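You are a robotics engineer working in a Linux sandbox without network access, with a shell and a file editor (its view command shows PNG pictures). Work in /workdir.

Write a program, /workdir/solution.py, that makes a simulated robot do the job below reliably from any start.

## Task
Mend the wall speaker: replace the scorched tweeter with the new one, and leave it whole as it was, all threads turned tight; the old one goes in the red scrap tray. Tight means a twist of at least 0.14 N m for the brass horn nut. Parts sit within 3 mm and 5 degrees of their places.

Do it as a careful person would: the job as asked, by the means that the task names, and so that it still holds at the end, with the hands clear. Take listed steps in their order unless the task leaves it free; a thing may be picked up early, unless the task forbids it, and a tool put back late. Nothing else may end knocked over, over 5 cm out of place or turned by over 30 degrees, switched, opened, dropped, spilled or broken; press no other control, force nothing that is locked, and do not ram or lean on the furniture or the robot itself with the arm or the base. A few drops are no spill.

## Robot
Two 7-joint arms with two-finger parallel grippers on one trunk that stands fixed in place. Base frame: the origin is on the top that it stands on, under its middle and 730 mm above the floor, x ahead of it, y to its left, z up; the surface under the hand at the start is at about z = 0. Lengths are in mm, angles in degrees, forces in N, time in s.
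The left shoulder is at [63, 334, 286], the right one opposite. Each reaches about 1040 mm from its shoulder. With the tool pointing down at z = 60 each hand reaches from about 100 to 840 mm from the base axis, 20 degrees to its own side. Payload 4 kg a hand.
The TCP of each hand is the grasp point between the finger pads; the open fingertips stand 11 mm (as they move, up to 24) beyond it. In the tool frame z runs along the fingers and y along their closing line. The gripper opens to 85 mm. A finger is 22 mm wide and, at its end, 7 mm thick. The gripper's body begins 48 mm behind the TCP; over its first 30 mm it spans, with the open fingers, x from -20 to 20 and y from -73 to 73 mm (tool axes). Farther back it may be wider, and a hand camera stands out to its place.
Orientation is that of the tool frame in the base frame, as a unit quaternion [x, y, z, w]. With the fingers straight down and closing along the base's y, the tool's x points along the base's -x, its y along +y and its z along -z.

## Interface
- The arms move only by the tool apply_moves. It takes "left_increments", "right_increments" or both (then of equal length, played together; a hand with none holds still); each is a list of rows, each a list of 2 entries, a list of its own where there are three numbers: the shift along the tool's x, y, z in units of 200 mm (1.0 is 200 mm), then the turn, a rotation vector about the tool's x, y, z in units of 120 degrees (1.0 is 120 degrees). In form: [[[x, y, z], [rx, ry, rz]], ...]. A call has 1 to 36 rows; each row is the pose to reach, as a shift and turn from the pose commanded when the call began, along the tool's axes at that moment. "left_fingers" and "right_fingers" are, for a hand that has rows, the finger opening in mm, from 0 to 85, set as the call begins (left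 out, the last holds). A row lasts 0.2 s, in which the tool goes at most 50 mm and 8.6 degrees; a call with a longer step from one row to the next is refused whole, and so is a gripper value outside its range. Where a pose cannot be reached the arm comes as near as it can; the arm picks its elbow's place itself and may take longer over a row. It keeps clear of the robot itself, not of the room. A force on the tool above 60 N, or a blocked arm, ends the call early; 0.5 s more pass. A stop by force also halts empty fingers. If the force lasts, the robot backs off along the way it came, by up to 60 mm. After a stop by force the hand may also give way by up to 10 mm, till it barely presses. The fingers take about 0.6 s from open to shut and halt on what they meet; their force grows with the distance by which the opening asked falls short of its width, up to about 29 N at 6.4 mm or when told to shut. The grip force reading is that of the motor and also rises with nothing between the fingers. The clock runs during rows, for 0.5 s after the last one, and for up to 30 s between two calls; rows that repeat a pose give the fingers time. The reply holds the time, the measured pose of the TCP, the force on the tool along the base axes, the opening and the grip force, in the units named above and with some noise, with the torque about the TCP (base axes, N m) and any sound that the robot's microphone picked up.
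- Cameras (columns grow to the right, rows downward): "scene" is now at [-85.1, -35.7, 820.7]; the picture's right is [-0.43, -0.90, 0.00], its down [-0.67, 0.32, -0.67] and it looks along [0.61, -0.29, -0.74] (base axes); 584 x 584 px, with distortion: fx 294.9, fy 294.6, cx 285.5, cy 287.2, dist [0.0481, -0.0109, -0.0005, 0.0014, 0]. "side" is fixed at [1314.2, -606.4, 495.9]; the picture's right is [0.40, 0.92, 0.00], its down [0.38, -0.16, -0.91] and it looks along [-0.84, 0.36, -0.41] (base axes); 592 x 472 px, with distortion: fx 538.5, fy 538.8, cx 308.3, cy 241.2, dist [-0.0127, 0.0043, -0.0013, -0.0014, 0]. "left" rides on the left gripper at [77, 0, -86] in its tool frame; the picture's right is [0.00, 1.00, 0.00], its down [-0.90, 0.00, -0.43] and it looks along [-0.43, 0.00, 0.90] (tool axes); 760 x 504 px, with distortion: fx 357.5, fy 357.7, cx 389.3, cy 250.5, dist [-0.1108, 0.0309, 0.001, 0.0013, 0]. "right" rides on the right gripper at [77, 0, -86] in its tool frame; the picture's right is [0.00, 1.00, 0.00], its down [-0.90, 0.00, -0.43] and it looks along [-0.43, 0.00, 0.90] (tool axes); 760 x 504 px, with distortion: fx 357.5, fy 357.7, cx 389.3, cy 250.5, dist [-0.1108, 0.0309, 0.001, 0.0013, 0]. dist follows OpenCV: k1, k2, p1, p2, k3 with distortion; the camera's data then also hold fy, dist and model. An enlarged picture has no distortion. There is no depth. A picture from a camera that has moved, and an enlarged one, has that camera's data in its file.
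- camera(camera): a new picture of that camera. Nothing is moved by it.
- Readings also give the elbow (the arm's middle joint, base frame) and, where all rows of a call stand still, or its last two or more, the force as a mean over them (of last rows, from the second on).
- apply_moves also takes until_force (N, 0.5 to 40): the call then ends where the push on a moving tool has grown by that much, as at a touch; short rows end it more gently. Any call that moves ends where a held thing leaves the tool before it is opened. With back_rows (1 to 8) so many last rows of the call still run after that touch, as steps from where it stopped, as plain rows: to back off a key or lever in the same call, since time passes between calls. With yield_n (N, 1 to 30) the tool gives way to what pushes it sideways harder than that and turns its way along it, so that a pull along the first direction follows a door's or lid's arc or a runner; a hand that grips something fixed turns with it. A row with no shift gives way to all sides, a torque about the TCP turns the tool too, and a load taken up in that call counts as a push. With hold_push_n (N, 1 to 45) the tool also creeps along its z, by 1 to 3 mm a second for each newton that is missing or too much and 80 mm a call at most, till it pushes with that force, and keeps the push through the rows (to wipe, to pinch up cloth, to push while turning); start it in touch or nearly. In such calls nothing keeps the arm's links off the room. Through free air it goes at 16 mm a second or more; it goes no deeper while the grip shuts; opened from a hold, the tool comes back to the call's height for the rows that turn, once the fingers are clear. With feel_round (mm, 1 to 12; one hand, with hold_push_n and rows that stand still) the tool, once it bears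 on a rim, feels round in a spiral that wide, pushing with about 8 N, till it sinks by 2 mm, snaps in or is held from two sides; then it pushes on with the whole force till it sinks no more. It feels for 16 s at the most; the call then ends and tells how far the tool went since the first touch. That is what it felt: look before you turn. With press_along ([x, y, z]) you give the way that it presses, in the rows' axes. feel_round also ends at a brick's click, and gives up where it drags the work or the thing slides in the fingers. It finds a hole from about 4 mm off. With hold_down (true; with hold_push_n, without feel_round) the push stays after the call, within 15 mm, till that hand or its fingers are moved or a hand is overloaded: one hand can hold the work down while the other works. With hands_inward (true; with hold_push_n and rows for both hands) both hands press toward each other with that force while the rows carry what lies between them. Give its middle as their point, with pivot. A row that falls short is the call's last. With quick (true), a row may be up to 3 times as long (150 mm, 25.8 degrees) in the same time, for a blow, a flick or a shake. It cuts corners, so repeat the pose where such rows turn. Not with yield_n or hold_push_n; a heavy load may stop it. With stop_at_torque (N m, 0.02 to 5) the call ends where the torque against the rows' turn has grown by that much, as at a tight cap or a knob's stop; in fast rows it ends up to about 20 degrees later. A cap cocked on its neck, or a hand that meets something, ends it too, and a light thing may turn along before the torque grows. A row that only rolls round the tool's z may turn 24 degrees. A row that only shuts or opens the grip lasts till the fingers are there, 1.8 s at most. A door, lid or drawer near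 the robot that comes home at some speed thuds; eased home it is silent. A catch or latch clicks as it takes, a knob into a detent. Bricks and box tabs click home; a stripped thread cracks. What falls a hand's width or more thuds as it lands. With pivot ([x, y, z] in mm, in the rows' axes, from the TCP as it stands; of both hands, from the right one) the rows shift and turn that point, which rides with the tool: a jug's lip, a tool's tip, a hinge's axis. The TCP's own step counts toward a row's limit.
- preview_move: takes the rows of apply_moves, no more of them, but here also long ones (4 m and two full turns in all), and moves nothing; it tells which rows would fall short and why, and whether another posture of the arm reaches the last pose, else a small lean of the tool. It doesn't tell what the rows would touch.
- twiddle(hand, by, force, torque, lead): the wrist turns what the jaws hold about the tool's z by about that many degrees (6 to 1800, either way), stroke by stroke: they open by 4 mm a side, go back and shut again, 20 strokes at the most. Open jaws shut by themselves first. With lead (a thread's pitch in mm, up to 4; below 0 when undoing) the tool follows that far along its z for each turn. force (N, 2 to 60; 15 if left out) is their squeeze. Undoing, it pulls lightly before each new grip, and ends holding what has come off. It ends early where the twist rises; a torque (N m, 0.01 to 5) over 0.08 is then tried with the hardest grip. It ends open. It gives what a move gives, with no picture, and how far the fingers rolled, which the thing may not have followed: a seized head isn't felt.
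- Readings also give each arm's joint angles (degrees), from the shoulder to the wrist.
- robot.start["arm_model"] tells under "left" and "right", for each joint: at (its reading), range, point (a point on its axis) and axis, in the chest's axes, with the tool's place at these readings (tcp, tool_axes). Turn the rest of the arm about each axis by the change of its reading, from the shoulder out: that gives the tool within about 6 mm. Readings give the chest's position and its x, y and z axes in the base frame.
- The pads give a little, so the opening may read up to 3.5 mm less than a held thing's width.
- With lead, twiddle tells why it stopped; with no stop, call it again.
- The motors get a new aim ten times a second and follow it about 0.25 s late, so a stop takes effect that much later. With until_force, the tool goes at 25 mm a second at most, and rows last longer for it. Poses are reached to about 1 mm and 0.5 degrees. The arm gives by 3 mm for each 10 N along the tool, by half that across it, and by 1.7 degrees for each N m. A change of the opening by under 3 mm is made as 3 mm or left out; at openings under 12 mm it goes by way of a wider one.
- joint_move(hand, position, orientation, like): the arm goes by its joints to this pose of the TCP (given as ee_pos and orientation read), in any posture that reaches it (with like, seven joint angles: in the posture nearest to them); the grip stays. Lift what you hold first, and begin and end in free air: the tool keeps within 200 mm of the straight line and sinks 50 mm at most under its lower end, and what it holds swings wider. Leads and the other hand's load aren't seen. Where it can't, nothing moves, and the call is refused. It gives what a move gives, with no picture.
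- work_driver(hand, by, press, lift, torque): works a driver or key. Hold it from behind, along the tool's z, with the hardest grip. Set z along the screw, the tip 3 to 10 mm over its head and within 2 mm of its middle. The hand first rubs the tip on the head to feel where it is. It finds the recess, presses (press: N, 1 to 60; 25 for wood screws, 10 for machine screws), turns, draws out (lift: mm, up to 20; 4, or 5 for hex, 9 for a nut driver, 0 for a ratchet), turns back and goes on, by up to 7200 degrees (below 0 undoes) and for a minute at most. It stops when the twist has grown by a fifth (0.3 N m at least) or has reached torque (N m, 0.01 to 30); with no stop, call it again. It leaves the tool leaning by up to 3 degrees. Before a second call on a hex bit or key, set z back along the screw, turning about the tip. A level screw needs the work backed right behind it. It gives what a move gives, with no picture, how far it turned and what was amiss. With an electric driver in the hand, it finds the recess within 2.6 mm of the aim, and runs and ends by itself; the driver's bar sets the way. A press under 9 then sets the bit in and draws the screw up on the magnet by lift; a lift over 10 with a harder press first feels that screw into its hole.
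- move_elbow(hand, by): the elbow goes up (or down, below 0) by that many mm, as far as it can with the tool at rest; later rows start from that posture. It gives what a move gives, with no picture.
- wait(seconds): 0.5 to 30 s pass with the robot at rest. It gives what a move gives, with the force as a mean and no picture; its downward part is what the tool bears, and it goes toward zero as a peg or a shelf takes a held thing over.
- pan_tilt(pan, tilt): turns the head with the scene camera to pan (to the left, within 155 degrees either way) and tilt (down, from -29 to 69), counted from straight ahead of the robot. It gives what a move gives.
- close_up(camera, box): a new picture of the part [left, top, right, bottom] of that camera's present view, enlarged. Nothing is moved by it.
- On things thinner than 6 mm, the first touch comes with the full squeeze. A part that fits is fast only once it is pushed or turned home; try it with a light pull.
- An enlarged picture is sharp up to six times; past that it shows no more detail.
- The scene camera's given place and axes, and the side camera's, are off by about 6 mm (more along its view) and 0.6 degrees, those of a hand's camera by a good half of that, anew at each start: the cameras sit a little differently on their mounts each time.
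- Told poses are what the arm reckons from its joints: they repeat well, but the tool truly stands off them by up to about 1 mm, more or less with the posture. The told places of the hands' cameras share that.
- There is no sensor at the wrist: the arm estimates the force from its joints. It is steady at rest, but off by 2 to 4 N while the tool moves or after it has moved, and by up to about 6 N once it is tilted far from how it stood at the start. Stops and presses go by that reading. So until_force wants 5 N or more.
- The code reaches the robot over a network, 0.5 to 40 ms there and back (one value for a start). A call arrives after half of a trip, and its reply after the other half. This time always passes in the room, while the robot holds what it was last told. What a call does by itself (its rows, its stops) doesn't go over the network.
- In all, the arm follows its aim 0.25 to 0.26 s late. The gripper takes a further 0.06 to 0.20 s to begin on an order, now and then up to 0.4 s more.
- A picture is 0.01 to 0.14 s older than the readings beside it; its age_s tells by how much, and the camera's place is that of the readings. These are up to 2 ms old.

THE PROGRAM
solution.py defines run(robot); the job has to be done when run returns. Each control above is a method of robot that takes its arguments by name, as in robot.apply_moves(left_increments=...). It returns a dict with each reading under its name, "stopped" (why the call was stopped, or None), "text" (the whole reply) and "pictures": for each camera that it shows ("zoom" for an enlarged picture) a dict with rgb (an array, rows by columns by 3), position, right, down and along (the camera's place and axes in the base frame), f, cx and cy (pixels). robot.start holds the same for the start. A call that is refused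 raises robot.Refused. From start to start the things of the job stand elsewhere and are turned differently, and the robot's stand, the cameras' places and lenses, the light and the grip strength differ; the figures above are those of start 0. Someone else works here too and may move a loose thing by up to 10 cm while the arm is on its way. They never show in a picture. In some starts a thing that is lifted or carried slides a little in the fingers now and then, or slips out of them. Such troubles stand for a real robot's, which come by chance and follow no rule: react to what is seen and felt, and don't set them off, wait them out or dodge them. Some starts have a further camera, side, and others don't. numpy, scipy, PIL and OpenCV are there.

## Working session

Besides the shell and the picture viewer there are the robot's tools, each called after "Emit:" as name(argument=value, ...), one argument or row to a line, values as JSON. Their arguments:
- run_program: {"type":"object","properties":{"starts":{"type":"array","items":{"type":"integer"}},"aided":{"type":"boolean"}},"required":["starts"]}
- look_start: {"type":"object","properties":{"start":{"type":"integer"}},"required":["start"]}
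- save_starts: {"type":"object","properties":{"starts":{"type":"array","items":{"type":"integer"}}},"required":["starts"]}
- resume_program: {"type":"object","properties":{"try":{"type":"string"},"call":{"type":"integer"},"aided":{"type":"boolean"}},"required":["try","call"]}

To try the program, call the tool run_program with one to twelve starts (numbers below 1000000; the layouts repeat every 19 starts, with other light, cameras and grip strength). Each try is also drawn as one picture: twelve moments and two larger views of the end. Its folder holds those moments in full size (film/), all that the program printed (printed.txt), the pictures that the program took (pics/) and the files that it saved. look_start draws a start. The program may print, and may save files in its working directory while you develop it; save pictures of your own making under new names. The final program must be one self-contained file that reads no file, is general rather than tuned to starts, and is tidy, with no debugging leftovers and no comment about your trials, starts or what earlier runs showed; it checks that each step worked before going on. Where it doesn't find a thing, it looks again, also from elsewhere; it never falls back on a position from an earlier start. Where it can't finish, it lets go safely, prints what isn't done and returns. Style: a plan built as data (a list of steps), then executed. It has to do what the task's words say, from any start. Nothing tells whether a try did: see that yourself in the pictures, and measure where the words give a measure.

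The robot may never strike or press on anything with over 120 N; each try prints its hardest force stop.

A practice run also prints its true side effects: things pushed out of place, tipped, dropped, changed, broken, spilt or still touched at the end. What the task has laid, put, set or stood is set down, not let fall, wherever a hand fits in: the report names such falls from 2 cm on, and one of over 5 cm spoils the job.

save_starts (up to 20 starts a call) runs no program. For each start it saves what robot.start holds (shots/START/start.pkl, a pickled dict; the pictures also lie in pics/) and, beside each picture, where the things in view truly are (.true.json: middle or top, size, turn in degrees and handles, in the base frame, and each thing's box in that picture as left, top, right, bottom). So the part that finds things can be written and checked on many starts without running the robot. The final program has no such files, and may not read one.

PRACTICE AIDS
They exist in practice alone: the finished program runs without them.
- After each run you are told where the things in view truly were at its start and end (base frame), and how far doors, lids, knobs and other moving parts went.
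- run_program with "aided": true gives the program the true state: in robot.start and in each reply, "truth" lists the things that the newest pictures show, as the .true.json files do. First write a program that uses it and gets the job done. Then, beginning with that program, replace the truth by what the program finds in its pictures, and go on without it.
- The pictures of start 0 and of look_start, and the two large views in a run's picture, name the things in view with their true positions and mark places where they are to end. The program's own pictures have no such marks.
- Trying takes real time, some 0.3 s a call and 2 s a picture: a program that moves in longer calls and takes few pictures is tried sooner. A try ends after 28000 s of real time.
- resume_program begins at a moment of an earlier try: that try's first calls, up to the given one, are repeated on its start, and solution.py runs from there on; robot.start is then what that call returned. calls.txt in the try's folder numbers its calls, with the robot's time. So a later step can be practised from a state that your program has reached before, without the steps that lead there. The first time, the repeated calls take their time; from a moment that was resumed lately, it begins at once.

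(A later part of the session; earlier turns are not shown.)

```bash
cd /workdir; cat src/d_job.py
```

```text
# ------------------------------------------------------------------------------------------ job

THREAD_PITCH = 1.0
THREAD_LENGTH = 6.5
TWIST = 0.25
# Room under a carried part, in case it slides in the fingers.
SLACK = 10
# Where to aim beside the measured place when a part does not go in at once.
OFFSETS = [(0, 0), (0, 0)] + [(r * math.cos(a), r * math.sin(a))
                              for r, a0 in ((1.2, 0), (2.2, np.pi / 4))
                              for a in a0 + np.pi / 2 * np.array([1, 3, 0, 2])]
# Places in the speaker's frame from which the hand camera covers the bench.
OUTLOOKS = [(x, y, 0) for y in (-70, 60) for x in (180, -50, -260)]

# `hold` is the tool's pose in the part's frame, `opening` that of the fingers as they come.
Grasp = namedtuple("Grasp", "pinch hold opening")


def fits_round(shape, grasp):
    """Whether the hand stays clear of the shape till its pads meet it."""
    hands = (hand_shape(opening).points for opening in (grasp.opening, grasp.pinch.width + 4))
    return all(Body(shape, np.eye(4)).distance(carried(grasp.hold, hand)).min() > 0.5 for hand in hands)


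class Job:
    """What is known of the bench, and the steps of the repair."""

    def __init__(self, robot, middle):
        self.middle = middle
        hands = ("right", "left") if middle[1] < 0 else ("left", "right")
        self.arm, self.idle_arm = (Arm(robot, hand) for hand in hands)
        self.speaker, self.tray, self.mat = Body(SPEAKER), Body(TRAY), None
        self.parts = {name: Body(part.shape) for name, part in PARTS.items()}
        self.fitted = set(PARTS) - {"new tweeter"}
        self.held = self.pinch = self.grip = self.grip_as_seen = self.offsets = None

    # What is where

    @property
    def yaw(self):
        """The tool's heading at the speaker: across it, the way that suits the wrist."""
        bearing = self.arm.bearing(self.speaker.pose[:3, 3])
        return bearing + wrapped(heading(self.speaker.pose[:3, 1]) - bearing, 180)

    def seat(self, name):
        return pose(carried(self.speaker.pose, PARTS[name].seat), (0, 0, self.yaw + 90))

    def over_seat(self, name, within):
        """Whether a part is in its seat or on its way in, this near to the seat's axis."""
        error = (self.parts[name].pose - self.seat(name))[:3, 3]
        return norm(error[:2]) < within and -5 < error[2] < PARTS[name].entry + within

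    def move_speaker(self, place):
        self.speaker.pose = place
        for name in self.fitted:
            self.parts[name].pose = self.seat(name)

    def bodies(self, *without):
        """All that has a known place, but for these bodies."""
        if self.held:
            self.parts[self.held].pose = self.arm.pose @ self.grip
        return [body for body in (self.speaker, self.tray, *self.parts.values())
                if body.pose is not None and body not in without]

    def backdrop(self, body):
        return self.bodies(body) + (self.mat.clutter if self.mat else [])

    def gaps(self, points, *without):
        """How far each point stays from all that stands on the bench but these bodies."""
        things = self.bodies(*without) + [self.mat] * bool(self.mat)
        return np.min([np.full(len(points), np.inf)] + [thing.distance(points) for thing in things], axis=0)

    def room_for_hand(self, tool, opening, body):
        """How clear the hand stays as it comes to a body at this pose or leaves it."""
        way = [tool @ shift(z=-back) for back in (0, 25, 50, 110)] + [shift(z=40) @ tool]
        if not all(map(self.arm.reaches, way)):
            return -np.inf
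        hand = hand_shape(opening).points
        room = self.gaps(carried(tool, hand), body).min()
        if room > 0:
            room = min(room, self.gaps(np.vstack([carried(step, hand) for step in way[1:]]), body).min())
        return room

    def room_to_close(self, tool, grasp, body):
        """Whether the shutting fingers meet nothing but this body."""
        openings = range(round(grasp.pinch.width), grasp.opening, 6)
        return all(self.gaps(carried(tool, hand_shape(opening).points), body).min() > 0 for opening in openings)

    # Moving about

    def travel(self, goal, opening=None):
        """Go up, across and down to a pose, no higher than hand and load need to stay clear.
        Wide turns and those that would swing the elbow out are made by the joints, higher up."""
        arm, load = self.arm, self.parts.get(self.held)
        points, overhang = hand_shape(max(arm.opening, opening or 0)).points, 0
        if load:
            cargo = carried(self.grip, load.shape.points)
            overhang = round(norm(cargo, axis=1).max())
            points = np.vstack([points, cargo, cargo - SLACK * arm.aim[2, :3]])

        def clear(start, end):
            count = 3 + int(norm((end - start)[:3, 3]) / 12 + norm(turn_of(inv(start) @ end)) / 8)
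            clouds = (carried(between(start, end, share), points) for share in np.linspace(0, 1, count))
            return all(cloud[:, 2].min() > MAT_LEVEL and self.gaps(cloud, load).min() > 10 for cloud in clouds)

        turn = norm(turn_of(inv(arm.aim) @ goal))
        askew = abs(arm.sway(goal) - arm.sway(arm.aim)) > 38
        by_joints = askew or (turn > 100 if load else turn > 70 or abs(arm.read("joint angles")[2]) > 35)
        for level in range(210 + overhang if by_joints else 0 if load else 120, 420, 10):
            start, end = arm.lifted(arm.aim, level), arm.lifted(goal, level)
            if clear(start, end):
                break
        stride = 20 if load else 35
        if start[2, 3] > arm.aim[2, 3]:
            arm.go(start, stride=stride, rest=1)
        if by_joints:
            arm.swing(end)
        elif end[2, 3] > goal[2, 3]:
            arm.go(end, stride=stride, rest=1)
        arm.go(goal, stride=stride, rest=2, opening=opening)

    def look_down_on(self, point, back, at=None):
        """A picture of a place from this far, with the tool as upright as the reach allows."""
        bearing = self.arm.bearing(point)
        yaw = bearing if self.speaker.pose is None else self.yaw
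        hand, load = hand_shape(85).points, self.parts.get(self.held)
        for more, tilt in product((0, 60, 120), (0, *range(5, 61, 5), -15, -30)):
            view = aimed(point, bearing if tilt else yaw, tilt, back + more)
            if self.arm.reaches(view) and self.gaps(carried(view, hand), load).min() > 20:
                with suppress(self.arm.robot.Refused):
                    self.travel(view, None if load else 85)
                break
        return self.arm.look(at)

    def look_from_both_sides(self, point, back, at=None):
        aside = 70 * spin(z=self.yaw)[:3, 1]
        return [self.look_down_on(point + side * aside, back, at) for side in SIDES]

    # Seeing things

    def see_speaker(self, shot):
        """Measure the speaker anew; tells how far it was from where it was thought to be."""
        before = self.speaker.pose
        found = fit([shot], self.speaker, self.bodies(self.speaker), ON_MAT)
        if not sure(found, SPEAKER) or found.support < 0.75:
            found = self.find_speaker(shot)
            if not found:
                raise Trouble("the speaker is not in sight")
            found = fit([shot], Body(SPEAKER, shift(z=MAT_LEVEL - found.pose[2, 3]) @ found.pose),
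                        [], ON_MAT)
        self.move_speaker(found.pose)
        return norm((found.pose - before)[:3, 3])

    def find_speaker(self, shot):
        fits = []
        for guess in candidates(shot, SPEAKER, MAT_LEVEL, []):
            stack = [Body(PARTS[name].shape, guess @ shift(*PARTS[name].seat)) for name in self.fitted]
            fits.append(fit([shot], Body(SPEAKER, guess), stack, (30, 30, 15, 0, 0, 15)))
        return best_of(found for found in fits if sure(found, SPEAKER) and found.support > 0.8)

    def see_again(self, body, shot):
        """Measure a loose body anew, and tell how far it is seen to have moved. If it is gone from
        its place, look for it standing elsewhere in the picture, and failing that forget its place."""
        before, others = body.middle, self.bodies(body)
        if find_edges(shot, body, others, 1).telling.sum() < 1.5 * body.shape.telltale:
            return 0
        found = fit([shot], body, others, ON_MAT)
        if sure(found, body.shape):
            body.pose = found.pose
            return norm(body.middle - before)
        if not body.upright and oddness(shot, body.shape, self.backdrop(body))(body.points).mean() > 0.3:
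            return 0
        body.lose()
        self.find_standing(body, [shot])
        return np.inf

    def find_standing(self, body, shots):
        """Look for a body upright on the mat, in one picture after another."""
        others = self.bodies(body)
        for shot in shots:
            fits = [fit([shot], Body(body.shape, guess), others, ON_MAT)
                    for guess in candidates(shot, body.shape, MAT_LEVEL, others)]
            found = best_of(found for found in fits if sure(found, body.shape))
            if found:
                body.pose = found.pose
                return True
        return False

    def look_about_for(self, body, name):
        views = (self.look_down_on(place, 320) for place in carried(self.speaker.pose, OUTLOOKS))
        if not self.find_standing(body, views):
            raise Trouble(f"the {name} is not to be seen")

    def search(self, name):
        """Find a part that may lie anywhere and any way up, beginning where it last was."""
        body = self.parts[name]
        shape, others = body.shape, self.backdrop(body)
        known = [part for part in self.parts.values() if part in others]

        def possible(found):
            """Whether it rests on something, and does not fill the place of another thing."""
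            points = carried(found.pose, shape.points)
            if (any((part.distance(points) < 2.5).mean() > 0.75 for part in known)
                    or (self.mat.read(self.mat.to_strange, points) < 0).mean() > 0.5):
                return False
            above = points[:, 2] - MAT_LEVEL * (self.mat.inside(points) > 0)
            sunk = (above < -4) & (abs(self.mat.inside(points)) > 10)
            return not sunk.any() and min(above.min(), self.gaps(points, body).min()) < 12

        def phantom(found, shots):
            """Whether it is sunk into something away from its seat, and does not stand out."""
            points = carried(found.pose, shape.points)
            return (self.gaps(points, body).min() < -2.5 and not Body(shape, found.pose).is_at(self.seat(name), 9, 15)
                    and all(oddness(shot, shape, others)(points).mean() < 0.3 for shot in shots))

        def likeliest(fits):
            return best_of(found for found in fits if found.support > 0.35 and possible(found))

        def leads(shots, place):
            """What may be the part: the clear sightings first, then the doubtful ones."""
            seated = [fit(shots, Body(shape, self.seat(name) @ shift(z=height)), others, ANY_WAY)
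                      for height in (0, PARTS[name].entry)]
            doubtful = []
            for fits in chain([seated], sightings(shots, shape, others, self.mat.open_ground(place, 260))):
                found = likeliest(fits)
                if found and sure(found, shape):
                    yield found
                elif found and fits is not seated:
                    doubtful.append(found)
            yield from sorted(doubtful, key=lambda found: -found.seen * found.support)

        for place in (body.last * (1, 1, 0), *carried(self.speaker.pose, OUTLOOKS)):
            for lead in leads(self.look_from_both_sides(place, 250), place):
                glimpse = Body(shape, lead.pose)
                close = self.look_from_both_sides(glimpse.middle, 110 + shape.radius, glimpse.points)
                ground = self.mat.open_ground(glimpse.middle, shape.radius + 20)
                found = likeliest([*next(sightings(close, shape, others, ground), []),
                                   fit(close, glimpse, others, ANY_WAY)])
                if found and sure(found, shape) and not phantom(found, close):
                    return self.settle_at(name, found.pose, close)
        raise Trouble(f"the {name} is not to be seen")

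    def settle_at(self, name, place, shots):
        """Note where a part was found, exactly so if that is its seat or upright on the mat, and
        where it has pushed the loose things about it."""
        body = self.parts[name]
        body.pose = place @ RING.rests[3] if body.shape is RING and place[2, 2] < 0 else place
        if body.is_at(self.seat(name), 2.5, 4):
            self.fitted.add(name)
            body.pose = self.seat(name)
        elif body.upright and abs(body.pose[2, 3] - MAT_LEVEL) < 3:
            body.pose = pose((*body.middle[:2], MAT_LEVEL), (0, 0, heading(body.pose[:3, 0])))
            body.pose = fit(shots, body, self.backdrop(body), ON_MAT).pose
        for other in self.bodies(body, self.speaker, *map(self.parts.get, self.fitted)):
            if other.distance(body.points).min() < 60:
                found = fit(shots, other, self.backdrop(other), ON_MAT, (20, 12, 8, 5, 3, 2))
                if sure(found, other.shape) and found.support > 0.7:
                    other.pose = found.pose

    def fit_in_fingers(self, shot, grip):
        """The held part's pose in the tool frame, or None; it may have slid and swung. Seen face
        on, a small swing cannot be measured and is taken to be none."""
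        body = self.parts[self.held]
        others, pivot, fits = self.backdrop(body), shift(z=10), []
        for swing, slide in product((0, 12, -12, 30, -30), (0, 7, 14)):
            guess = Body(body.shape, shift(z=-slide) @ shot.tool @ pivot @ spin(y=swing) @ inv(pivot) @ grip)
            found = fit([shot], guess, others, IN_FINGERS, (14, 9, 5, 3, 2, 2), shot.tool)
            if sure(found, body.shape) and guess.is_at(found.pose, 12, 15):
                fits.append(found)
                if found.support > 0.8 or swing == slide == 0 and guess.is_at(found.pose, 1, 4):
                    break
        if not fits:
            return None
        seen = inv(shot.tool) @ best_of(fits).pose
        face_on = angle_between(grip[:3, 2], unit((shot.mount - grip)[:3, 3])) < 22
        if face_on and angle_between(seen[:3, 2], grip[:3, 2]) < 12:
            return shift(*(seen - grip)[:3] @ (0, 0, body.shape.face, 1)) @ grip
        return seen

    def offsets_in_fingers(self, shot):
        body = self.parts[self.held]
        return edge_offsets(shot, Body(body.shape, shot.tool @ self.grip_as_seen), self.backdrop(body))

    def check_grip(self):
        """See whether the held part has slid in the fingers, and allow for it. False if it has,
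        and cannot be made out."""
        shot = self.arm.look(carried(self.arm.pose @ self.grip, self.parts[self.held].shape.points))
        unmoved = abs(self.offsets_in_fingers(shot) - self.offsets) < 0.7
< truncated lines 289-446 >
...p.opening)
                            for _, place, grasp in self.ways_to_grasp(Body(body.shape, rest), yaw)
                            if fits_round(body.shape, grasp))
                       for yaw in heading(tool[:3, 0]) + np.array([45, 225])]
            for wanted, gently in ((sequels, True), (sequels, False), ([], False)):
                spot = self.spot_for(body, rest, poised, wanted, gently)
                if spot is not None:
                    return spot
        raise Trouble(f"there is no room for the {name}")

    def spot_for(self, body, rest, poised, sequels, gently):
        """Where to put the held body in this rest: a big one far out and a small one close by,
        well inside the mat, with room for the hand now and when it comes again, and out of the
        hand's way to the other parts. `gently` rules out wide turns and leaning to the side."""
        shape, upright = body.shape, rest is body.shape.rests[0]
        column, now = shape.column(rest), poised @ inv(self.grip)
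        hands = [Body(hand_shape(round(other.shape.width + 14)), self.plain_grasp(other))
                 for other in self.bodies(body, self.speaker, self.tray)]

        def rooms(base):
            space = carried(base, column)
            yield self.mat.inside(space).min()
            yield self.gaps(space, body).min()
            yield min(hand.distance(carried(base @ rest, shape.points)).min() for hand in hands)
            if upright and sequels:
                yield self.room_for_hand(self.plain_grasp(Body(shape, base)), round(shape.width + 14), body)
            yield self.room_for_hand(base @ now, round(self.pinch.width + 14), body)
            if sequels and not upright:
                yield max(self.room_for_hand(base @ tool, opening, body) for tool, opening in sequels)

        usual = upright and shape.period and self.pinch is shape.pinches[0] and self.lean() < 20
        turns = [turn for turn in ((0,) if usual else sorted(range(-180, 180, 30), key=abs))
                 if not gently or norm(turn_of(inv(self.arm.pose) @ spin(z=self.yaw + 90 + turn) @ now)) < 95]
        places = level_grid(self.speaker.pose[:3, 3], 400, 7 if upright else 20, MAT_LEVEL).reshape(-1, 3)
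        places = places[norm((places - self.arm.shoulder)[:, :2], axis=1) < self.arm.reach]
        places = places[self.mat.inside(places) > (40 if upright else 60)]
        places = places[self.gaps(places, body) > min(shape.width / 2 + 10, 29)]
        places = places[np.argsort(norm(places - body.pose[:3, 3], axis=1))]
        places, enough = (places[::-1], 8) if shape.radius > 50 else (places, 14)
        best, most = None, 2
        for place in places:
            for turn in turns:
                base, room, passed = pose(place, (0, 0, self.yaw + 90 + turn)), enough, 0
                if gently and abs(self.arm.sway(base @ now)) > 20:
                    continue
                for passed, gap in enumerate(rooms(base)):
                    room = min(room, gap)
                    if room <= most:
                        break
                else:
                    best, most = base @ poised, room
                if most == enough:
                    return best
                if upright and not shape.period and passed < 4:
                    break
        return best

    def let_go(self):
        """Open the fingers if they press on something, and draw the hand back."""
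        arm = self.arm
        self.bodies()
        self.held, arm.load = None, 0
        if arm.read("gripper_force") > 3:
            arm.fingers(arm.opening + 14)
        arm.go(arm.aim @ shift(z=-30), stride=8)
        arm.go(arm.aim @ shift(z=-45), rest=2)

    def put(self, spot):
        """Set the held part down at a pose, and look how it has come to lie."""
        arm, name = self.arm, self.held
        body = self.parts[name]
        self.travel(shift(z=SLACK + 12) @ spot @ inv(self.grip))
        if self.check_grip():
            arm.go(shift(z=SLACK + 5) @ spot @ inv(self.grip), stride=10)
        if not arm.feel_to(shift(z=-15) @ spot @ inv(self.grip)):
            raise Trouble(f"the {name} meets nothing to rest on")
        self.let_go()
        body.pose = spot
        if not body.upright or self.see_again(body, arm.look()) > 15:
            body.lose()
            self.search(name)

    def insert(self, name, depth_left):
        """Lower the held part into its seat, till it is at most this far above it."""
        arm, entry = self.arm, PARTS[name].entry

        def tool(height, offset):
            return self.seat(name) @ shift(*offset, height) @ inv(self.grip)

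        def gap():
            return (arm.pose @ self.grip - self.seat(name))[2, 3]

        self.travel(tool(entry + SLACK + 12, (0, 0)))
        for offset in OFFSETS:
            self.see_speaker(arm.look())
            if not self.check_grip() or not self.goes_in(name, 12):
                raise Trouble(f"the {name} has turned in the fingers")
            arm.centre(tool(entry + 5, offset))
            arm.feel_to(tool(-4, offset))
            if gap() > depth_left + 3:
                self.check_grip()
            if gap() < depth_left + 3:
                return
            arm.go(shift(z=entry + 8 - gap()) @ arm.aim, stride=5, rest=2)
        raise Trouble(f"the {name} does not go in")

    def lean(self):
        """How far the held part is from upright when the tool is."""
        return angle_between(self.grip[:3, 2], -UP)

    def goes_in(self, name, leeway):
        """Whether the hand can bring the held part into its seat: upright, give or take
        `leeway`, or at a slant that the part allows and that leaves the hand room."""
        part, tool = PARTS[name], self.seat(name) @ shift(z=3) @ inv(self.grip)
        if self.pinch is not part.shape.pinches[0]:
            return False
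        if self.lean() < leeway:
            return abs((self.grip @ self.pinch.frame)[0, 3]) < leeway / 2
        return (self.lean() < part.slant
                and self.room_for_hand(tool, round(self.pinch.width + 14), self.parts[name]) > 0)

    def check_seated(self, name):
        """Look from above whether a part sits in its seat; if in doubt, look from both sides."""
        body = self.parts[name]
        self.fitted.add(name)
        self.travel(aimed(self.seat(name)[:3, 3], self.yaw, 0, body.shape.grip + 25 + body.shape.width))
        shot = self.arm.look()
        self.see_speaker(shot)
        found = fit([shot], body, self.bodies(body), (3, 0.3, 10, 10, 10, 5), axes=body.pose)
        if not sure(found, body.shape) or not body.is_at(found.pose, 2.5, 5):
            self.forget(name)
            self.search(name)
            if name not in self.fitted:
                raise Trouble(f"the {name} does not sit right")

    def forget(self, name):
        self.fitted.discard(name)
        self.parts[name].lose()

    # The steps

    def clear_the_way(self):
        """Raise the working hand, gently at first, and put the idle one off to its own side."""
        arm, idle = self.arm, self.idle_arm
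        arm.move(shift(z=45) @ arm.aim, stride=4, yield_n=3)
        arm.move(shift(z=max(0, 410 - arm.pose[2, 3])) @ arm.pose)
        aside = idle.shoulder * (1, 0.7, 1) + (370, 0, 80)
        idle.move(frame(aside, idle.aim[:3, :3]), until_force=15)

    def survey(self):
        """Find the speaker, learn from it how the camera sits, and chart what stands about."""
        arm = self.arm
        for body in self.bodies():
            body.lose()
        outward = pose(self.middle, (0, 0, arm.bearing(self.middle)))
        for x, y in ((100, 0), (220, 0), (100, 170), (100, -170), (-80, 0)):
            first = self.look_down_on(carried(outward, (x, y, 0)), 380)
            found = self.find_speaker(first)
            if found:
                break
        else:
            raise Trouble("the speaker is not to be seen")
        self.move_speaker(shift(z=MAT_LEVEL - found.pose[2, 3]) @ found.pose)
        corners = carried(found.pose, [(x, y, 60) for x in (-183, -55, 47) for y in (-72, 72)])
        pixels = first.pixels(corners)
        columns, rows = pixels[first.shows(pixels)].round().astype(int).T
        arm.balance = first.balance * balance_for(first.rgb[rows, columns])

        shots = []
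        for x, back, turn in ((-20, 280, 0), (20, 200, 65), (-50, 200, -90), (0, 200, -180), (-20, 200, 0)):
            sense = math.copysign(1, wrapped(self.yaw - arm.bearing(found.pose[:3, 3])))
            self.travel(aimed(carried(self.speaker.pose, (x, 0, 0)), self.yaw + sense * turn, 0, back))
            shots.append(arm.look())
        found = fit(shots, self.speaker, self.bodies(self.speaker), ON_MAT, (20, 14, 8, 5, 3, 2, 2),
                    mount_freedom=(10, 10, 10, 2, 2, 2))
        if found.support < 0.85:
            raise Trouble("the views of the speaker do not agree")
        arm.mount = first.mount = found.mount
        self.move_speaker(found.pose)

        for body, name in ((self.tray, "scrap tray"), (self.parts["new tweeter"], "new tweeter")):
            if not self.find_standing(body, [*shots, first]):
                self.look_about_for(body, name)
        shots.append(self.look_down_on(self.tray.middle, 220))
        self.find_standing(self.tray, shots[-1:])
        self.mat = Mat([*shots, first], found.pose[:3, 3], self.bodies())

    def lay_aside(self, name):
        self.take(name)
        self.put(self.free_spot(name))

    def stand_up(self, name):
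        """Stand a part on a free spot; one that has fallen over takes several moves."""
        for _ in range(5):
            self.lay_aside(name)
            if self.parts[name].upright:
                return
        raise Trouble(f"the {name} does not come to stand")

    def take_to_fit(self, name):
        """Take a part, and take it anew if it cannot be fitted as it sits in the fingers."""
        self.take(name)
        if not self.goes_in(name, 8):
            self.stand_up(name)
            self.take(name)

    def in_tray(self, name):
        body = self.parts[name]
        if body.pose is None or self.tray.pose is None:
            return False
        local = carried(inv(self.tray.pose), body.points)
        return (abs(local[:, :2]) < TRAY.half[:2]).all() and local[:, 2].min() < TRAY_FLOOR + 4

    def scrap(self, name):
        """Lay a part in the middle of the tray, whichever way up keeps the hand most upright."""
        def spot():
            rest = min(self.parts[name].shape.rests, key=lambda rest: (rest @ inv(self.grip))[2, 2])
            turn = self.yaw - heading((rest @ inv(self.grip))[:3, 0])
            return pose(carried(self.tray.pose, (0, 0, TRAY_FLOOR)), (0, 0, turn)) @ rest

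        try:
            self.take(name)
        except Trouble:
            if self.held or not self.in_tray(name):
                raise
            return
        for _ in range(4):
            if self.tray.pose is None:
                self.look_about_for(self.tray, "scrap tray")
            self.travel(shift(z=90) @ spot() @ inv(self.grip))
            if self.see_again(self.tray, self.arm.look()) < 4:
                self.put(spot())
                break
        if self.held or not self.in_tray(name):
            raise Trouble(f"the {name} is not in the scrap tray")

    def fit_part(self, name):
        self.take_to_fit(name)
        self.insert(name, 0)
        if name != "guard":
            self.arm.press(7)
        elif not any("snap" in self.arm.press(depth) for depth in (13, 17, 21, 25)):
            raise Trouble("the guard does not snap home")
        self.let_go()
        self.check_seated(name)

    def screw_on(self, name):
        arm = self.arm
        self.take_to_fit(name)
        self.insert(name, THREAD_LENGTH)
        self.held, arm.load = None, 0
        self.fitted.add(name)
        for _ in range(8):
            stopped = arm.twiddle(720, THREAD_PITCH, torque=TWIST) or ""
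            if "torque asked for" in stopped and abs(arm.reply["fingers rolled"]) < 30:
                break
            height = max(arm.pose[2, 3] - self.seat(name)[2, 3] - 1.5, NUT.grip)
            arm.go(aimed(carried(self.seat(name), (0, 0, height)), heading(arm.pose[:3, 0])), rest=2)
        else:
            raise Trouble(f"the {name} does not get tight")
        arm.go(arm.aim @ shift(z=-30), stride=8)
        self.check_seated(name)

    def withdraw(self):
        self.travel(aimed(self.speaker.pose[:3, 3], self.yaw, 0, 280), 85)

    # When a step has gone wrong

    def still_holds(self):
        self.arm.load = 0
        self.arm.call("wait", seconds=1)
        self.bodies()
        return self.held and self.arm.opening > 4

    def recover(self, name=None):
        """Empty the hand, so that a step can begin again, and take nothing about its part for
        granted."""
        if self.still_holds() and not self.over_seat(self.held, 4):
            self.arm.load = self.arm.opening
            self.put(self.free_spot(self.held))
        elif name:
            self.let_go()
            self.forget(name)
            self.see_speaker(self.look_down_on(self.speaker.pose[:3, 3], 280))

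    def give_up(self):
        """Set down what the hand holds, right where it is, and take the hand away."""
        if self.still_holds():
            self.arm.feel_to(shift(z=-self.arm.aim[2, 3]) @ self.arm.aim)
        self.let_go()
        self.arm.move(shift(z=max(0, 280 - self.arm.aim[2, 3])) @ self.arm.aim)


PLAN = [
    (Job.clear_the_way,),
    (Job.survey,),
    (Job.lay_aside, "guard"),
    (Job.lay_aside, "first nut"),
    (Job.lay_aside, "second nut"),
    (Job.lay_aside, "horn plate"),
    (Job.lay_aside, "spacer ring"),
    (Job.scrap, "old tweeter"),
    (Job.fit_part, "new tweeter"),
    (Job.fit_part, "spacer ring"),
    (Job.fit_part, "horn plate"),
    (Job.screw_on, "first nut"),
    (Job.screw_on, "second nut"),
    (Job.fit_part, "guard"),
    (Job.withdraw,),
]
ATTEMPTS = 5


def describe(step):
    return " ".join([step[0].__name__.replace("_", " "), *step[1:]])


def carry_out(job, step, robot):
    """Try a step till it has worked; tells whether it has."""
    action, *names = step
    for attempt in range(ATTEMPTS):
        try:
            if attempt:
                job.recover(*names)
            action(job, *names)
            return True
        except (Trouble, robot.Refused) as trouble:
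            print(f"{describe(step)}: {trouble}")
    return False


def run(robot):
    middle = find_mat(robot)
    if middle is None:
        print("Not done: the work mat is not to be seen")
        return
    job = Job(robot, middle)
    for index, step in enumerate(PLAN):
        if not carry_out(job, step, robot):
            print("Not done:", "; ".join(map(describe, PLAN[index:])))
            with suppress(Trouble, robot.Refused):
                job.give_up()
            return
    print("The speaker is mended.")
```

```bash
cd /workdir; sed -n 285,450p src/d_job.py
```

```text
        """See whether the held part has slid in the fingers, and allow for it. False if it has,
        and cannot be made out."""
        shot = self.arm.look(carried(self.arm.pose @ self.grip, self.parts[self.held].shape.points))
        unmoved = abs(self.offsets_in_fingers(shot) - self.offsets) < 0.7
        if unmoved.sum() <= 0.3 * np.isfinite(self.offsets).sum():
            seen = self.fit_in_fingers(shot, self.grip_as_seen)
            if seen is None:
                return False
            self.grip, self.grip_as_seen = self.grip @ inv(self.grip_as_seen) @ seen, seen
            self.offsets = self.offsets_in_fingers(shot)
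        return True

    # Taking and putting

    def plain_grasp(self, body):
        """The upright tool round a standing body, as near its heading at the speaker as may be."""
        turn = wrapped(heading(body.pose[:3, 0]) - 90 - self.yaw, 180) if body.shape.period else 0
        return aimed(carried(body.pose, (0, 0, body.shape.grip)), self.yaw + turn)

    def ways_to_grasp(self, body, liked):
        """The ways to take a loose body, cheapest first: the cost, the body's pose among its like
        ones, and the grasp. Cheap ones let the body be put down upright, or at least on its side
        (scrap any way up), with the tool little tilted and near the heading `liked`."""
        shape, level = body.shape, body.points[:, 2].min() + 1.5
        tolls = (0, 0, 0, 0) if shape is PARTS["old tweeter"].shape else (0, 25, 25, 50)
        start = 0
        if not shape.period:
            axis = body.pose[:3, 2]
            across = np.cross(axis, UP) if abs(axis[2]) < 0.97 else spin(z=liked)[:3, 1]
            start = heading(across @ body.pose[:3, :3])
        poses = [body.pose @ spin(z=start + turn) for turn in range(0, 360, shape.period or 15)]
        ways = []
        for pinch in shape.pinches:
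            for hold in (holding(pinch, yaw, tilt) for tilt in pinch.tilts for yaw in pinch.yaws):
                puts = [toll + 0.12 * angle_between(-(rest @ hold)[:3, 2], UP)
                        for toll, rest in zip(tolls, shape.rests) if handy(rest @ hold)]
                for place, aside in product(poses if puts else (), (0, 6, -6, 9, -9)):
                    if handy(place @ hold):
                        tool = raised(place @ hold @ shift(x=aside), pinch.width, level)
                        cost = (min(puts) + 0.1 * angle_between(-tool[:3, 2], UP) + 10 * abs(tool[2, 1])
                                + 0.03 * abs(wrapped(heading(tool[:3, 0]) - liked))
                                + 6 * (pinch is not shape.pinches[0]) + abs(aside))
                        ways += [(cost + 0.2 * (24 - spare), place,
                                  Grasp(pinch, inv(place) @ tool, round(pinch.width + spare)))
                                 for spare in (24, 12, 7)]
        return sorted(ways, key=lambda way: way[0])

    def best_grasp(self, name):
        """The grasp with the most room for its cost."""
        body = self.parts[name]
        shape = body.shape
        if name in self.fitted:
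            return Grasp(shape.pinches[0], holding(shape.pinches[0], -90, 0), round(shape.width + 15))
        best, most = None, -np.inf
        for cost, place, grasp in self.ways_to_grasp(body, self.yaw):
            if 14 - cost < most:
                break
            tool = place @ grasp.hold
            room = min(14, self.room_for_hand(tool, grasp.opening, body))
            if (room > 0.5 and room - cost > most and fits_round(body.shape, grasp)
                    and self.room_to_close(tool, grasp, body)):
                best, most = (place, grasp), room - cost
        if best is None:
            raise Trouble(f"the hand cannot get at the {name}")
        body.pose = best[0]
        return best[1]

    def approach(self, name):
        """Bring the open fingers round a part, looking on the way. Returns the grasp, or None if
        the part has moved."""
        arm, body = self.arm, self.parts[name]

        def moved():
            return self.see_speaker(arm.look()) if name in self.fitted else self.see_again(body, arm.look())

        def tool(back):
            return body.pose @ grasp.hold @ shift(z=-back)

        if body.pose is None:
            self.search(name)
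        grasp = self.best_grasp(name)
        self.travel(tool(100), grasp.opening)
        if moved() > 12:
            return None
        arm.go(tool(32), rest=2)
        if moved() <= 3:
            arm.centre(tool(30))
            if not arm.feel_to(tool(0), 6) and moved() <= 2:
                return grasp
        arm.go(arm.aim @ shift(z=-40), stride=10)
        return None

    def close_on(self, name, pinch):
        """Shut the fingers on a part that still rests, and measure how it sits in them."""
        arm, body = self.arm, self.parts[name]
        arm.fingers(0)
        if not -5 < arm.read("opening") - pinch.width < 1.5:
            raise Trouble(f"the fingers have missed the {name}")
        arm.load = arm.read("opening")
        grip = inv(arm.pose) @ body.pose
        self.held, self.pinch, self.grip = name, pinch, shift(y=-(grip @ pinch.frame)[1, 3]) @ grip
        self.fitted.discard(name)
        others = self.backdrop(body)
        shot = arm.look(body.points)
        found = fit([shot], body, others, (3, 3, 0, 0, 0, 1), (8, 5, 3, 2, 2))
        if sure(found, body.shape):
            self.grip = inv(shot.tool) @ found.pose
        seen = self.fit_in_fingers(shot, self.grip)
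        agrees = seen is not None and Body(body.shape, seen).is_at(self.grip, 5, 8)
        self.grip_as_seen = seen if agrees else self.grip
        self.offsets = self.offsets_in_fingers(shot)

    def take(self, name):
        if self.held == name:
            return
        arm, body = self.arm, self.parts[name]
        grasp = next(filter(None, (self.approach(name) for _ in range(4))), None)
        if grasp is None:
            raise Trouble(f"the hand does not get round the {name}")
        lift = PARTS[name].entry + 8 if self.over_seat(name, 30) else 12
        threaded = body.shape is NUT and body.upright and self.over_seat(name, 3)
        if threaded:
            self.unscrew(name)
            body.pose = pose(arm.pose[:3, 3] - NUT.grip * UP, (0, 0, heading(arm.pose[:3, 0]) + 90))
        self.close_on(name, grasp.pinch)
        if arm.feel_to(shift(z=lift) @ arm.aim, 25):
            raise Trouble(f"the {name} does not come away")
        if threaded:
            arm.go(aimed(arm.aim[:3, 3], self.yaw))

    def unscrew(self, name):
        for _ in range(8):
            if "come off" in (self.arm.twiddle(-740, -THREAD_PITCH) or "") or self.pulls_off(name):
                return
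        raise Trouble(f"the {name} does not come off")

    def pulls_off(self, name):
        """Undo a nut a little more and pull on it, if it has risen to the end of its thread."""
        arm = self.arm
        start = aimed(arm.pose[:3, 3], self.yaw)
        if start[2, 3] < self.seat(name)[2, 3] + NUT.grip + THREAD_LENGTH / 3:
            return False
        arm.go(start, rest=2)
        arm.fingers(0)
        arm.go(shift(z=0.5) @ start @ spin(z=-50))
        if not arm.feel_to(shift(z=7) @ arm.aim, 8):
            return True
        arm.fingers(NUT.width + 10)
        arm.go(start, rest=2)
        return False

    def free_spot(self, name):
        """A pose on the mat for the held part, as near to upright as the grip allows; if it will
        not stand yet, one from which it is well turned further. Where the hand has no room to
        tilt all the way, the part is set on its edge a little short of its rest."""
        body = self.parts[name]
        for rest, short in product(body.shape.rests, (0, 12)):
            poised = body.shape.grounded(rest @ inv(self.grip) @ spin(y=-short) @ self.grip)
            tool = poised @ inv(self.grip)
            if not handy(tool) or lowest_tip(tool, self.pinch.width) < -4 or short and tool[2, 0] < 0.4:
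                continue
            sequels = [next((place @ grasp.hold, grasp.opening)
                            for _, place, grasp in self.ways_to_grasp(Body(body.shape, rest), yaw)
                            if fits_round(body.shape, grasp))
                       for yaw in heading(tool[:3, 0]) + np.array([45, 225])]
            for wanted, gently in ((sequels, True), (sequels, False), ([], False)):
```

```bash
cd /workdir; cat src/c_arm.py; cat dev/build.sh; cat dev/debug.py; cat dev/lg.sh
```

```text
# ------------------------------------------------------------------------------------------ arm

class Arm:
    """One arm: its moves, its readings and its camera."""

    def __init__(self, robot, hand):
        self.robot, self.hand, self.reply = robot, hand, robot.start
        model = robot.start["arm_model"][hand]
        joints = np.array([*model["point"], model["tcp"]])
        self.shoulder = np.array(robot.start["chest position"]) + (*joints[0, :2], joints[1, 2])
        self.links = norm(np.diff(joints[1::2], axis=0), axis=1)
        self.reach = self.links[:2].sum() - 22
        self.senses = np.resize([np.sign(model["axis"][0][2]), 1], 7)
        self.bias = np.zeros(3)
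        self.aim = self.pose
        self.load = 0
        self.mount, self.balance = NOMINAL_MOUNT, None
        self.whole_view = None

    def read(self, what):
        return self.reply[f"{self.hand}_{what}"]

    @property
    def pose(self):
        axes = Rotation.from_quat(self.read("orientation")).as_matrix()
        return frame(np.array(self.read("ee_pos")) + self.bias, axes)

    @property
    def opening(self):
        return round(self.read("opening"))

    def bearing(self, point):
        return heading(point - self.shoulder)

    def wrist(self, tool):
        return carried(tool, (0, 0, -self.links[2])) - self.shoulder

    def reaches(self, tool):
        return 300 < norm(self.wrist(tool)) < self.reach and (abs(self.posture(tool)[4:]) < (120, 110, 165)).all()

    def lifted(self, tool, level):
        """A pose raised to this level at least, and drawn in if that takes it out of reach."""
        high = shift(z=max(0, level - tool[2, 3])) @ tool
        wrist = self.wrist(high)
        return shift(*min(0, self.reach - norm(wrist)) * unit(wrist * (1, 1, 0))) @ high

    def sway(self, tool):
        """How far the tool leans to the side of the arm."""
        return 90 - angle_between(tool[:3, 2], np.cross(UP, unit(self.wrist(tool) * (1, 1, 0))))

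    def posture(self, tool):
        """Joint angles for this pose with the elbow straight up."""
        upper, lower, _ = self.links
        wrist = self.wrist(tool)
        span = min(norm(wrist), upper + lower - 1)
        lift = math.acos((upper ** 2 + span ** 2 - lower ** 2) / (2 * upper * span))
        shoulder = 90 - math.degrees(math.asin(wrist[2] / norm(wrist)) + lift)
        elbow = math.degrees(math.acos((span ** 2 - upper ** 2 - lower ** 2) / (2 * upper * lower)))
        hand = (spin(z=heading(wrist)) @ spin(y=shoulder + elbow)).T @ tool
        return self.senses * (heading(wrist), shoulder, 0, elbow,
                              -heading(hand[:3, 2]), angle_between(hand[:3, 2], UP), heading(hand[2]))

    def call(self, control, goal=None, **arguments):
        """Run a control of the robot, keep track of the commanded pose, and notice a lost load."""
        self.reply = getattr(self.robot, control)(**arguments)
        short = goal is None or self.reply["stopped"] or norm((goal - self.pose)[:3, 3]) > 4
        self.aim = self.pose if short else goal
        if self.load and (self.read("opening") < self.load - 6 or "left the tool" in (self.reply["stopped"] or "")):
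            raise Trouble("the part has slipped from the fingers")
        return self.reply["stopped"]

    def move(self, goal, stride=30, rest=0, opening=None, **options):
        """Go straight to a pose, `stride` in a row. Returns why it stopped short, if it did."""
        start, step = self.aim, inv(self.aim) @ goal
        count = max(1, math.ceil(norm(step[:3, 3]) / stride), math.ceil(norm(turn_of(step)) / 7))
        if opening is not None:
            options[f"{self.hand}_fingers"] = float(min(opening, 85))
        return self.follow([between(start, goal, min(k / count, 1))
                            for k in range(1, count + rest + 1)], **options)

    def follow(self, path, **options):
        for first in range(0, len(path), 36):
            leg = path[first:first + 36]
            steps = [inv(self.aim) @ row for row in leg]
            options[f"{self.hand}_increments"] = [
                [(row[:3, 3] / 200).tolist(), (turn_of(row) / 120).tolist()] for row in steps]
            if self.call("apply_moves", leg[-1], **options):
                return self.reply["stopped"]
        return None

    def go(self, goal, **options):
        """A move through free air, which has to arrive."""
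        stopped = self.move(goal, **options)
        if stopped or norm(self.pose[:3, 3] - goal[:3, 3]) > 6:
            self.aim = self.pose
            raise Trouble(f"the hand did not arrive: {stopped or 'out of reach'}")

    def swing(self, goal):
        """Go to a pose by the joints, into the posture with the elbow up; if there is no direct
        way, then by an upright pose half way."""
        def by_joints(tool):
            self.call("joint_move", tool, hand=self.hand, position=(tool[:3, 3] - self.bias).tolist(),
                      orientation=Rotation.from_matrix(tool[:3, :3]).as_quat().tolist(),
                      like=self.posture(tool).tolist())

        try:
            by_joints(goal)
        except self.robot.Refused:
            middle = between(self.aim, goal, 0.5)[:3, 3]
            by_joints(self.lifted(aimed(middle, self.bearing(middle)), 0))
            by_joints(goal)

    def centre(self, goal):
        """Go to a pose, and take out what is left of the sideways error."""
        self.go(goal, stride=10, rest=2)
        for _ in range(3):
            error = (goal - self.pose)[:2, 3]
            if norm(error) < 0.7:
                break
            self.go(shift(*(error - 0.3 * unit(error))) @ self.aim, rest=2)
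        self.aim[:2, 3] = goal[:2, 3]

    def feel_to(self, goal, force=5):
        """Go slowly until the hand touches. Tells whether it did; a stop counts as a touch only
        if the hand gets no farther when it tries again."""
        reached = None
        while self.move(goal, stride=2.5, until_force=force):
            left = norm(goal[:3, 3] - self.pose[:3, 3])
            if reached is not None and left > reached - 1.2:
                return True
            reached = left
        return False

    def press(self, depth):
        """Aim this far below what the hand rests on, and come back: some 1.5 N for each mm."""
        self.follow([shift(z=-depth * share) @ self.aim for share in (0.3, 0.6, 0.8, 1, 1, 1, 0.5, 0, 0)])
        return self.reply["text"]

    def fingers(self, opening):
        self.load = 0
        self.move(self.aim, opening=opening, rest=1)

    def twiddle(self, by, lead, **options):
        return self.call("twiddle", hand=self.hand, by=by, lead=lead, force=20, **options)

    def look(self, at=None):
        """A picture of the hand camera, enlarged about some points if they are small in it."""
        picture = None
        if at is not None:
            pixels = self.whole_view.pixels(carried(self.whole_view.tool @ inv(self.pose), at))
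            size = np.array(self.whole_view.rgb.shape[1::-1])
            share = max(0.3, ((np.ptp(pixels, axis=0) + 70) / size).max())
            if share < 0.7:
                corner = np.clip(pixels.min(0) + np.ptp(pixels, axis=0) / 2 - share * size / 2,
                                 0, size - share * size)
                box = [int(side) for side in (*corner, *(corner + share * size))]
                picture = self.robot.close_up(camera=self.hand, box=box)["pictures"]["zoom"]
        whole = picture is None
        if whole:
            picture = self.robot.camera(camera=self.hand)["pictures"][self.hand]
        shot = Shot(picture, self.mount, self.balance, self.opening)
        if whole:
            self.whole_view = shot
        self.bias += 0.3 * (shot.tool - self.pose)[:3, 3]
        return shot


cd /workdir; cat src/a_model.py src/b_vision.py src/c_arm.py src/d_job.py > solution.py
if [ "$1" != final ]; then python - "$1" <<'X' >> solution.py
import sys
print(open('/workdir/dev/debug.py').read().replace('#OPTIONS',sys.argv[1]))
X
fi
python -m py_compile solution.py


# ======== development wrapper
import time, pickle, traceback
np.set_printoptions(suppress=True,precision=2,linewidth=200)
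_log=open('log.txt','w'); _st={'pic':0,'call':0,'job':None,'fits':[]}
def _w(*a): print(*a,file=_log,flush=True)
def _S(T):
    j=_st['job']; B=j.speaker.pose if j and j.speaker.pose is not None else np.eye(4)
    B=B.copy(); B[2,3]=0; P=inv(B)@T
    return '[%.1f %.1f %.1f y%.1f t%.1f %.1f]'%(*P[:3,3],heading(P[:3,0]),*np.degrees(np.arcsin(P[2,:2].clip(-1,1))))
_call=Arm.call
def _callw(self,control,goal=None,**k):
    try: return _call(self,control,goal,**k)
    except self.robot.Refused as e: _w('  REFUSED',control,e); _st['call']-=1; raise
    finally:
        _st['call']+=1; r=self.reply
        if control=='twiddle' and not _st.get('tw'): _st['tw']=1; _w(list(r))
        ex={a:b for a,b in k.items() if 'incr' not in a and a not in('hand','position','orientation','like')}
        extra=' '.join(l for l in r['text'].split('\n') if not l.startswith(('left','right','chest','head','time','stopped','picture')))
        _w(f"  c{_st['call']} t{r['time']:.0f}",control[:5],self.hand[0],_S(self.pose),'o%.1f'%self.read('opening'),'F',self.read('contact_force'),'q3 %d q5 %d q7 %d'%tuple(self.read('joint angles')[2::2]),ex or '',('STOP '+r['stopped'][:90]) if r['stopped'] else '',extra)
Arm.call=_callw
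_look=Arm.look
def _lookw(self,at=None):
    s=_look(self,at); _st['pic']+=1; _st['call']+=1; s.n=_st['pic']; _w(f"  c{_st['call']} PIC {s.n} zoom {s.zoom:.1f}"); return s
Arm.look=_lookw
_fit=fit
def _name(shape):
    return next((n for n,p in PARTS.items() if p.shape is shape),'speaker' if shape is SPEAKER else 'tray' if shape is TRAY else '?')
def fit(shots,body,others,freedom,*a,**k):
    f=_fit(shots,body,others,freedom,*a,**k); d=inv(body.pose)@f.pose
    _w('      fit',_name(body.shape),'p%d'%getattr(shots[0],'n',0),_S(f.pose),'d',d[:3,3],turn_of(d),'sup %.2f'%f.support,f.seen,'free',''.join('1' if x else '0' for x in freedom))
    _st['fits'].append(dict(pic=getattr(shots[0],'n',0),name=_name(body.shape),guess=body.pose,pose=f.pose,freedom=freedom,axes=k.get('axes',a[1] if len(a)>1 else np.eye(4)),mount=shots[0].mount,balance=shots[0].balance,opening=_st['job'].arm.read('opening'),others=[(_name(o.shape),o.pose) for o in others if _name(o.shape)!='?'],support=f.support))
    return f
def _wrap(n):
    f=getattr(Job,n)
    def g(self,*a,**k):
        _st['job']=self; _w('>',n,*[x for x in a if isinstance(x,str)])
        t0=time.process_time()
        if n=='search': _save(self,_st['i'],'srch')
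        try: r=f(self,*a,**k)
        except Exception as e: _w('! ',n,repr(e)); raise
        if n in('check_grip','close_on'): _w('     grip',self.grip[:3,3],'lean %.1f'%self.lean(),'seen',self.grip_as_seen[:3,3])
        if n=='best_grasp': _w('      pinch',[p is r.pinch for p in self.parts[a[0]].shape.pinches].index(True),_S(self.parts[a[0]].pose@r.hold),r.opening,'cpu %.1f'%(time.process_time()-t0))
        if n=='search': b=self.parts[a[0]]; _w('      found',_S(frame(b.middle,b.pose[:3,:3])),'tilt %.0f low %.1f'%(angle_between(b.pose[:3,2],UP),b.points[:,2].min()),'cpu %.1f'%(time.process_time()-t0))
        if n=='free_spot': _w('     ',_S(r),'tool',_S(r@inv(self.grip)),'cpu %.1f'%(time.process_time()-t0))
        if n=='survey': _w('     mount',(self.arm.mount-NOMINAL_MOUNT)[:3,3],'balance',self.arm.balance,'speaker',self.speaker.pose[:3,3],'bias',self.arm.bias)
        return r
    g.__name__=n; setattr(Job,n,g); return f,g
_m=dict(_wrap(n) for n in ('clear_the_way','survey','lay_aside','stand_up','scrap','fit_part','screw_on','withdraw','recover','approach','close_on','check_grip','best_grasp','free_spot','put','insert','let_go','check_seated','search'))
def _save(job,i,tag='state'):
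    d=dict(last={n:b.last for n,b in job.parts.items()},pinch=[p is job.pinch for p in job.parts[job.held].shape.pinches].index(True) if job.held else 0,i=i,call=_st['call'],pic=_st['pic'],speaker=job.speaker.pose,tray=job.tray.pose,parts={n:b.pose for n,b in job.parts.items()},mat=None if job.mat is None else {**job.mat.__dict__,'clutter':[(b.shape.solids[0].half,b.pose) for b in job.mat.clutter]},
      rest={k:v for k,v in job.__dict__.items() if k not in('arm','idle_arm','pinch','speaker','tray','parts','mat')},
      arm={k:v for k,v in job.arm.__dict__.items() if k not in('robot','whole_view','reply')},view=job.arm.whole_view and {k:v for k,v in job.arm.whole_view.__dict__.items() if k!='hand'},reply={k:v for k,v in job.arm.reply.items() if k!='pictures'})
    pickle.dump(d,open(tag+'_%02d_c%d.pkl'%(i,_st['call']),'wb'))
def _restore(self,robot,middle):
    d=pickle.load(open(RESUME,'rb')); self.__dict__.update(d['rest']); _st.update(call=d['call'],pic=d['pic'],job=self)
    self.arm=Arm.__new__(Arm); self.arm.__dict__.update(d['arm']); self.arm.robot=robot; self.arm.senses=np.ones(7); self.arm.reach=self.arm.links[:2].sum()-22; self.arm.reply=d['reply']
    self.pinch=None; self.arm.whole_view=Shot.__new__(Shot); self.arm.whole_view.__dict__.update(d['view'])
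    self.speaker,self.tray=Body(SPEAKER,d['speaker']),Body(TRAY,d['tray']); self.parts={n:Body(PARTS[n].shape,p) for n,p in d['parts'].items()}
    for n,p in d.get('last',{}).items(): self.parts[n].last=p
    if self.held: sh=self.parts[self.held].shape; self.pinch=sh.pinches[d.get('pinch',0)]
    self.mat=Mat.__new__(Mat); self.mat.middle=d['speaker'][:3,3]; self.mat.__dict__.update(d['mat']); self.mat.clutter=[Body(Shape([block(VAGUE,h[0],h[1],(-1,0),NO_EDGES)]),p) for h,p in self.mat.clutter]
    for b in self.mat.clutter:
        h=b.shape.half; away=heading((b.pose-self.speaker.pose)[:3,3])-90; yaw=away+wrapped(heading(b.pose[:3,0])+90*(h[1]>h[0])-away,180)
        b.shape=Shape([block(VAGUE,h[:2].max(),h[:2].min(),(-1,0),NO_EDGES)]); b.pose=pose(b.pose[:3,3],(0,0,yaw))
_rec=Job.recover
def _recw(job,*a):
    if job.mat: _save(job,_st['i'],'rec')
    return _rec(job,*a)
Job.recover=_recw
def _step(i,f):
    def g(job,*a):
        _st['i']=i
        if _st.pop('rec',0): _rec(job,*a)
        if i>1: _save(job,i)
        _w('=== step',i,'call',_st['call']); return f(job,*a)
    g.__name__=f.__name__; return g
PLAN[:]=[(_step(i,_m.get(s[0],s[0])),*s[1:]) for i,s in enumerate(PLAN)]
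_follow=Arm.follow
def _followw(self,path,**k):
    j=_st['job']
    if DROP and j and j.held and self.load and 'until_force' not in k and len(path)>3 and len(path)!=9 and _st.get('drops',0)<MAXDROP and _st['i'] in DROPSTEPS and _st.get('dropped')!=_st['i']:
        if 'rng' not in _st: _st['rng']=np.random.default_rng(int(self.robot.start['pictures']['scene']['rgb'].sum())+SEED)
        if _st['rng'].random()<DROP*min(len(path),16):
            n=int(_st['rng'].integers(1,len(path)-1)); _follow(self,path[:n],**k); self.load=0; _st['drops']=_st.get('drops',0)+1; _st['dropped']=_st['i']
            _w('## PRACTICE DROP',j.held,_S(self.pose@j.grip)); print('practice drop',j.held,_S(self.pose@j.grip))
            _follow(self,path[n:n+2],right_fingers=self.opening+8.); self.fingers(0)
            raise Trouble('practice drop')
    return _follow(self,path,**k)
Arm.follow=_followw
DROP=0; MAXDROP=3; SEED=0; DROPSTEPS=range(20)
RESUME=None
STEPS=None
#OPTIONS
if RESUME:
    find_mat=lambda robot:0; _st['rec']='/rec_' in RESUME
    Job.__init__=_restore; PLAN[:]=PLAN[pickle.load(open(RESUME,'rb'))['i']:]
if STEPS: PLAN[:]=PLAN[:STEPS]
_run=run
def run(robot):
    t=time.time()
    try: _run(robot)
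    except BaseException: print(traceback.format_exc()[-1500:])
    pickle.dump(_st['fits'],open('fits.pkl','wb')); print('real s',int(time.time()-t))
#!/bin/sh
# lg.sh run [fits]
f=/workdir/runs/$1/log.txt
if [ -n "$2" ]; then cat $f; else grep -v '      fit' $f; fi | sed -e 's/stopped in row/row/; s/(right hand): the force on the tool changed.*/touch/; s/apply r //; s/right_fingers/fing/; s/until_force/uf/' | cut -c1-170
```

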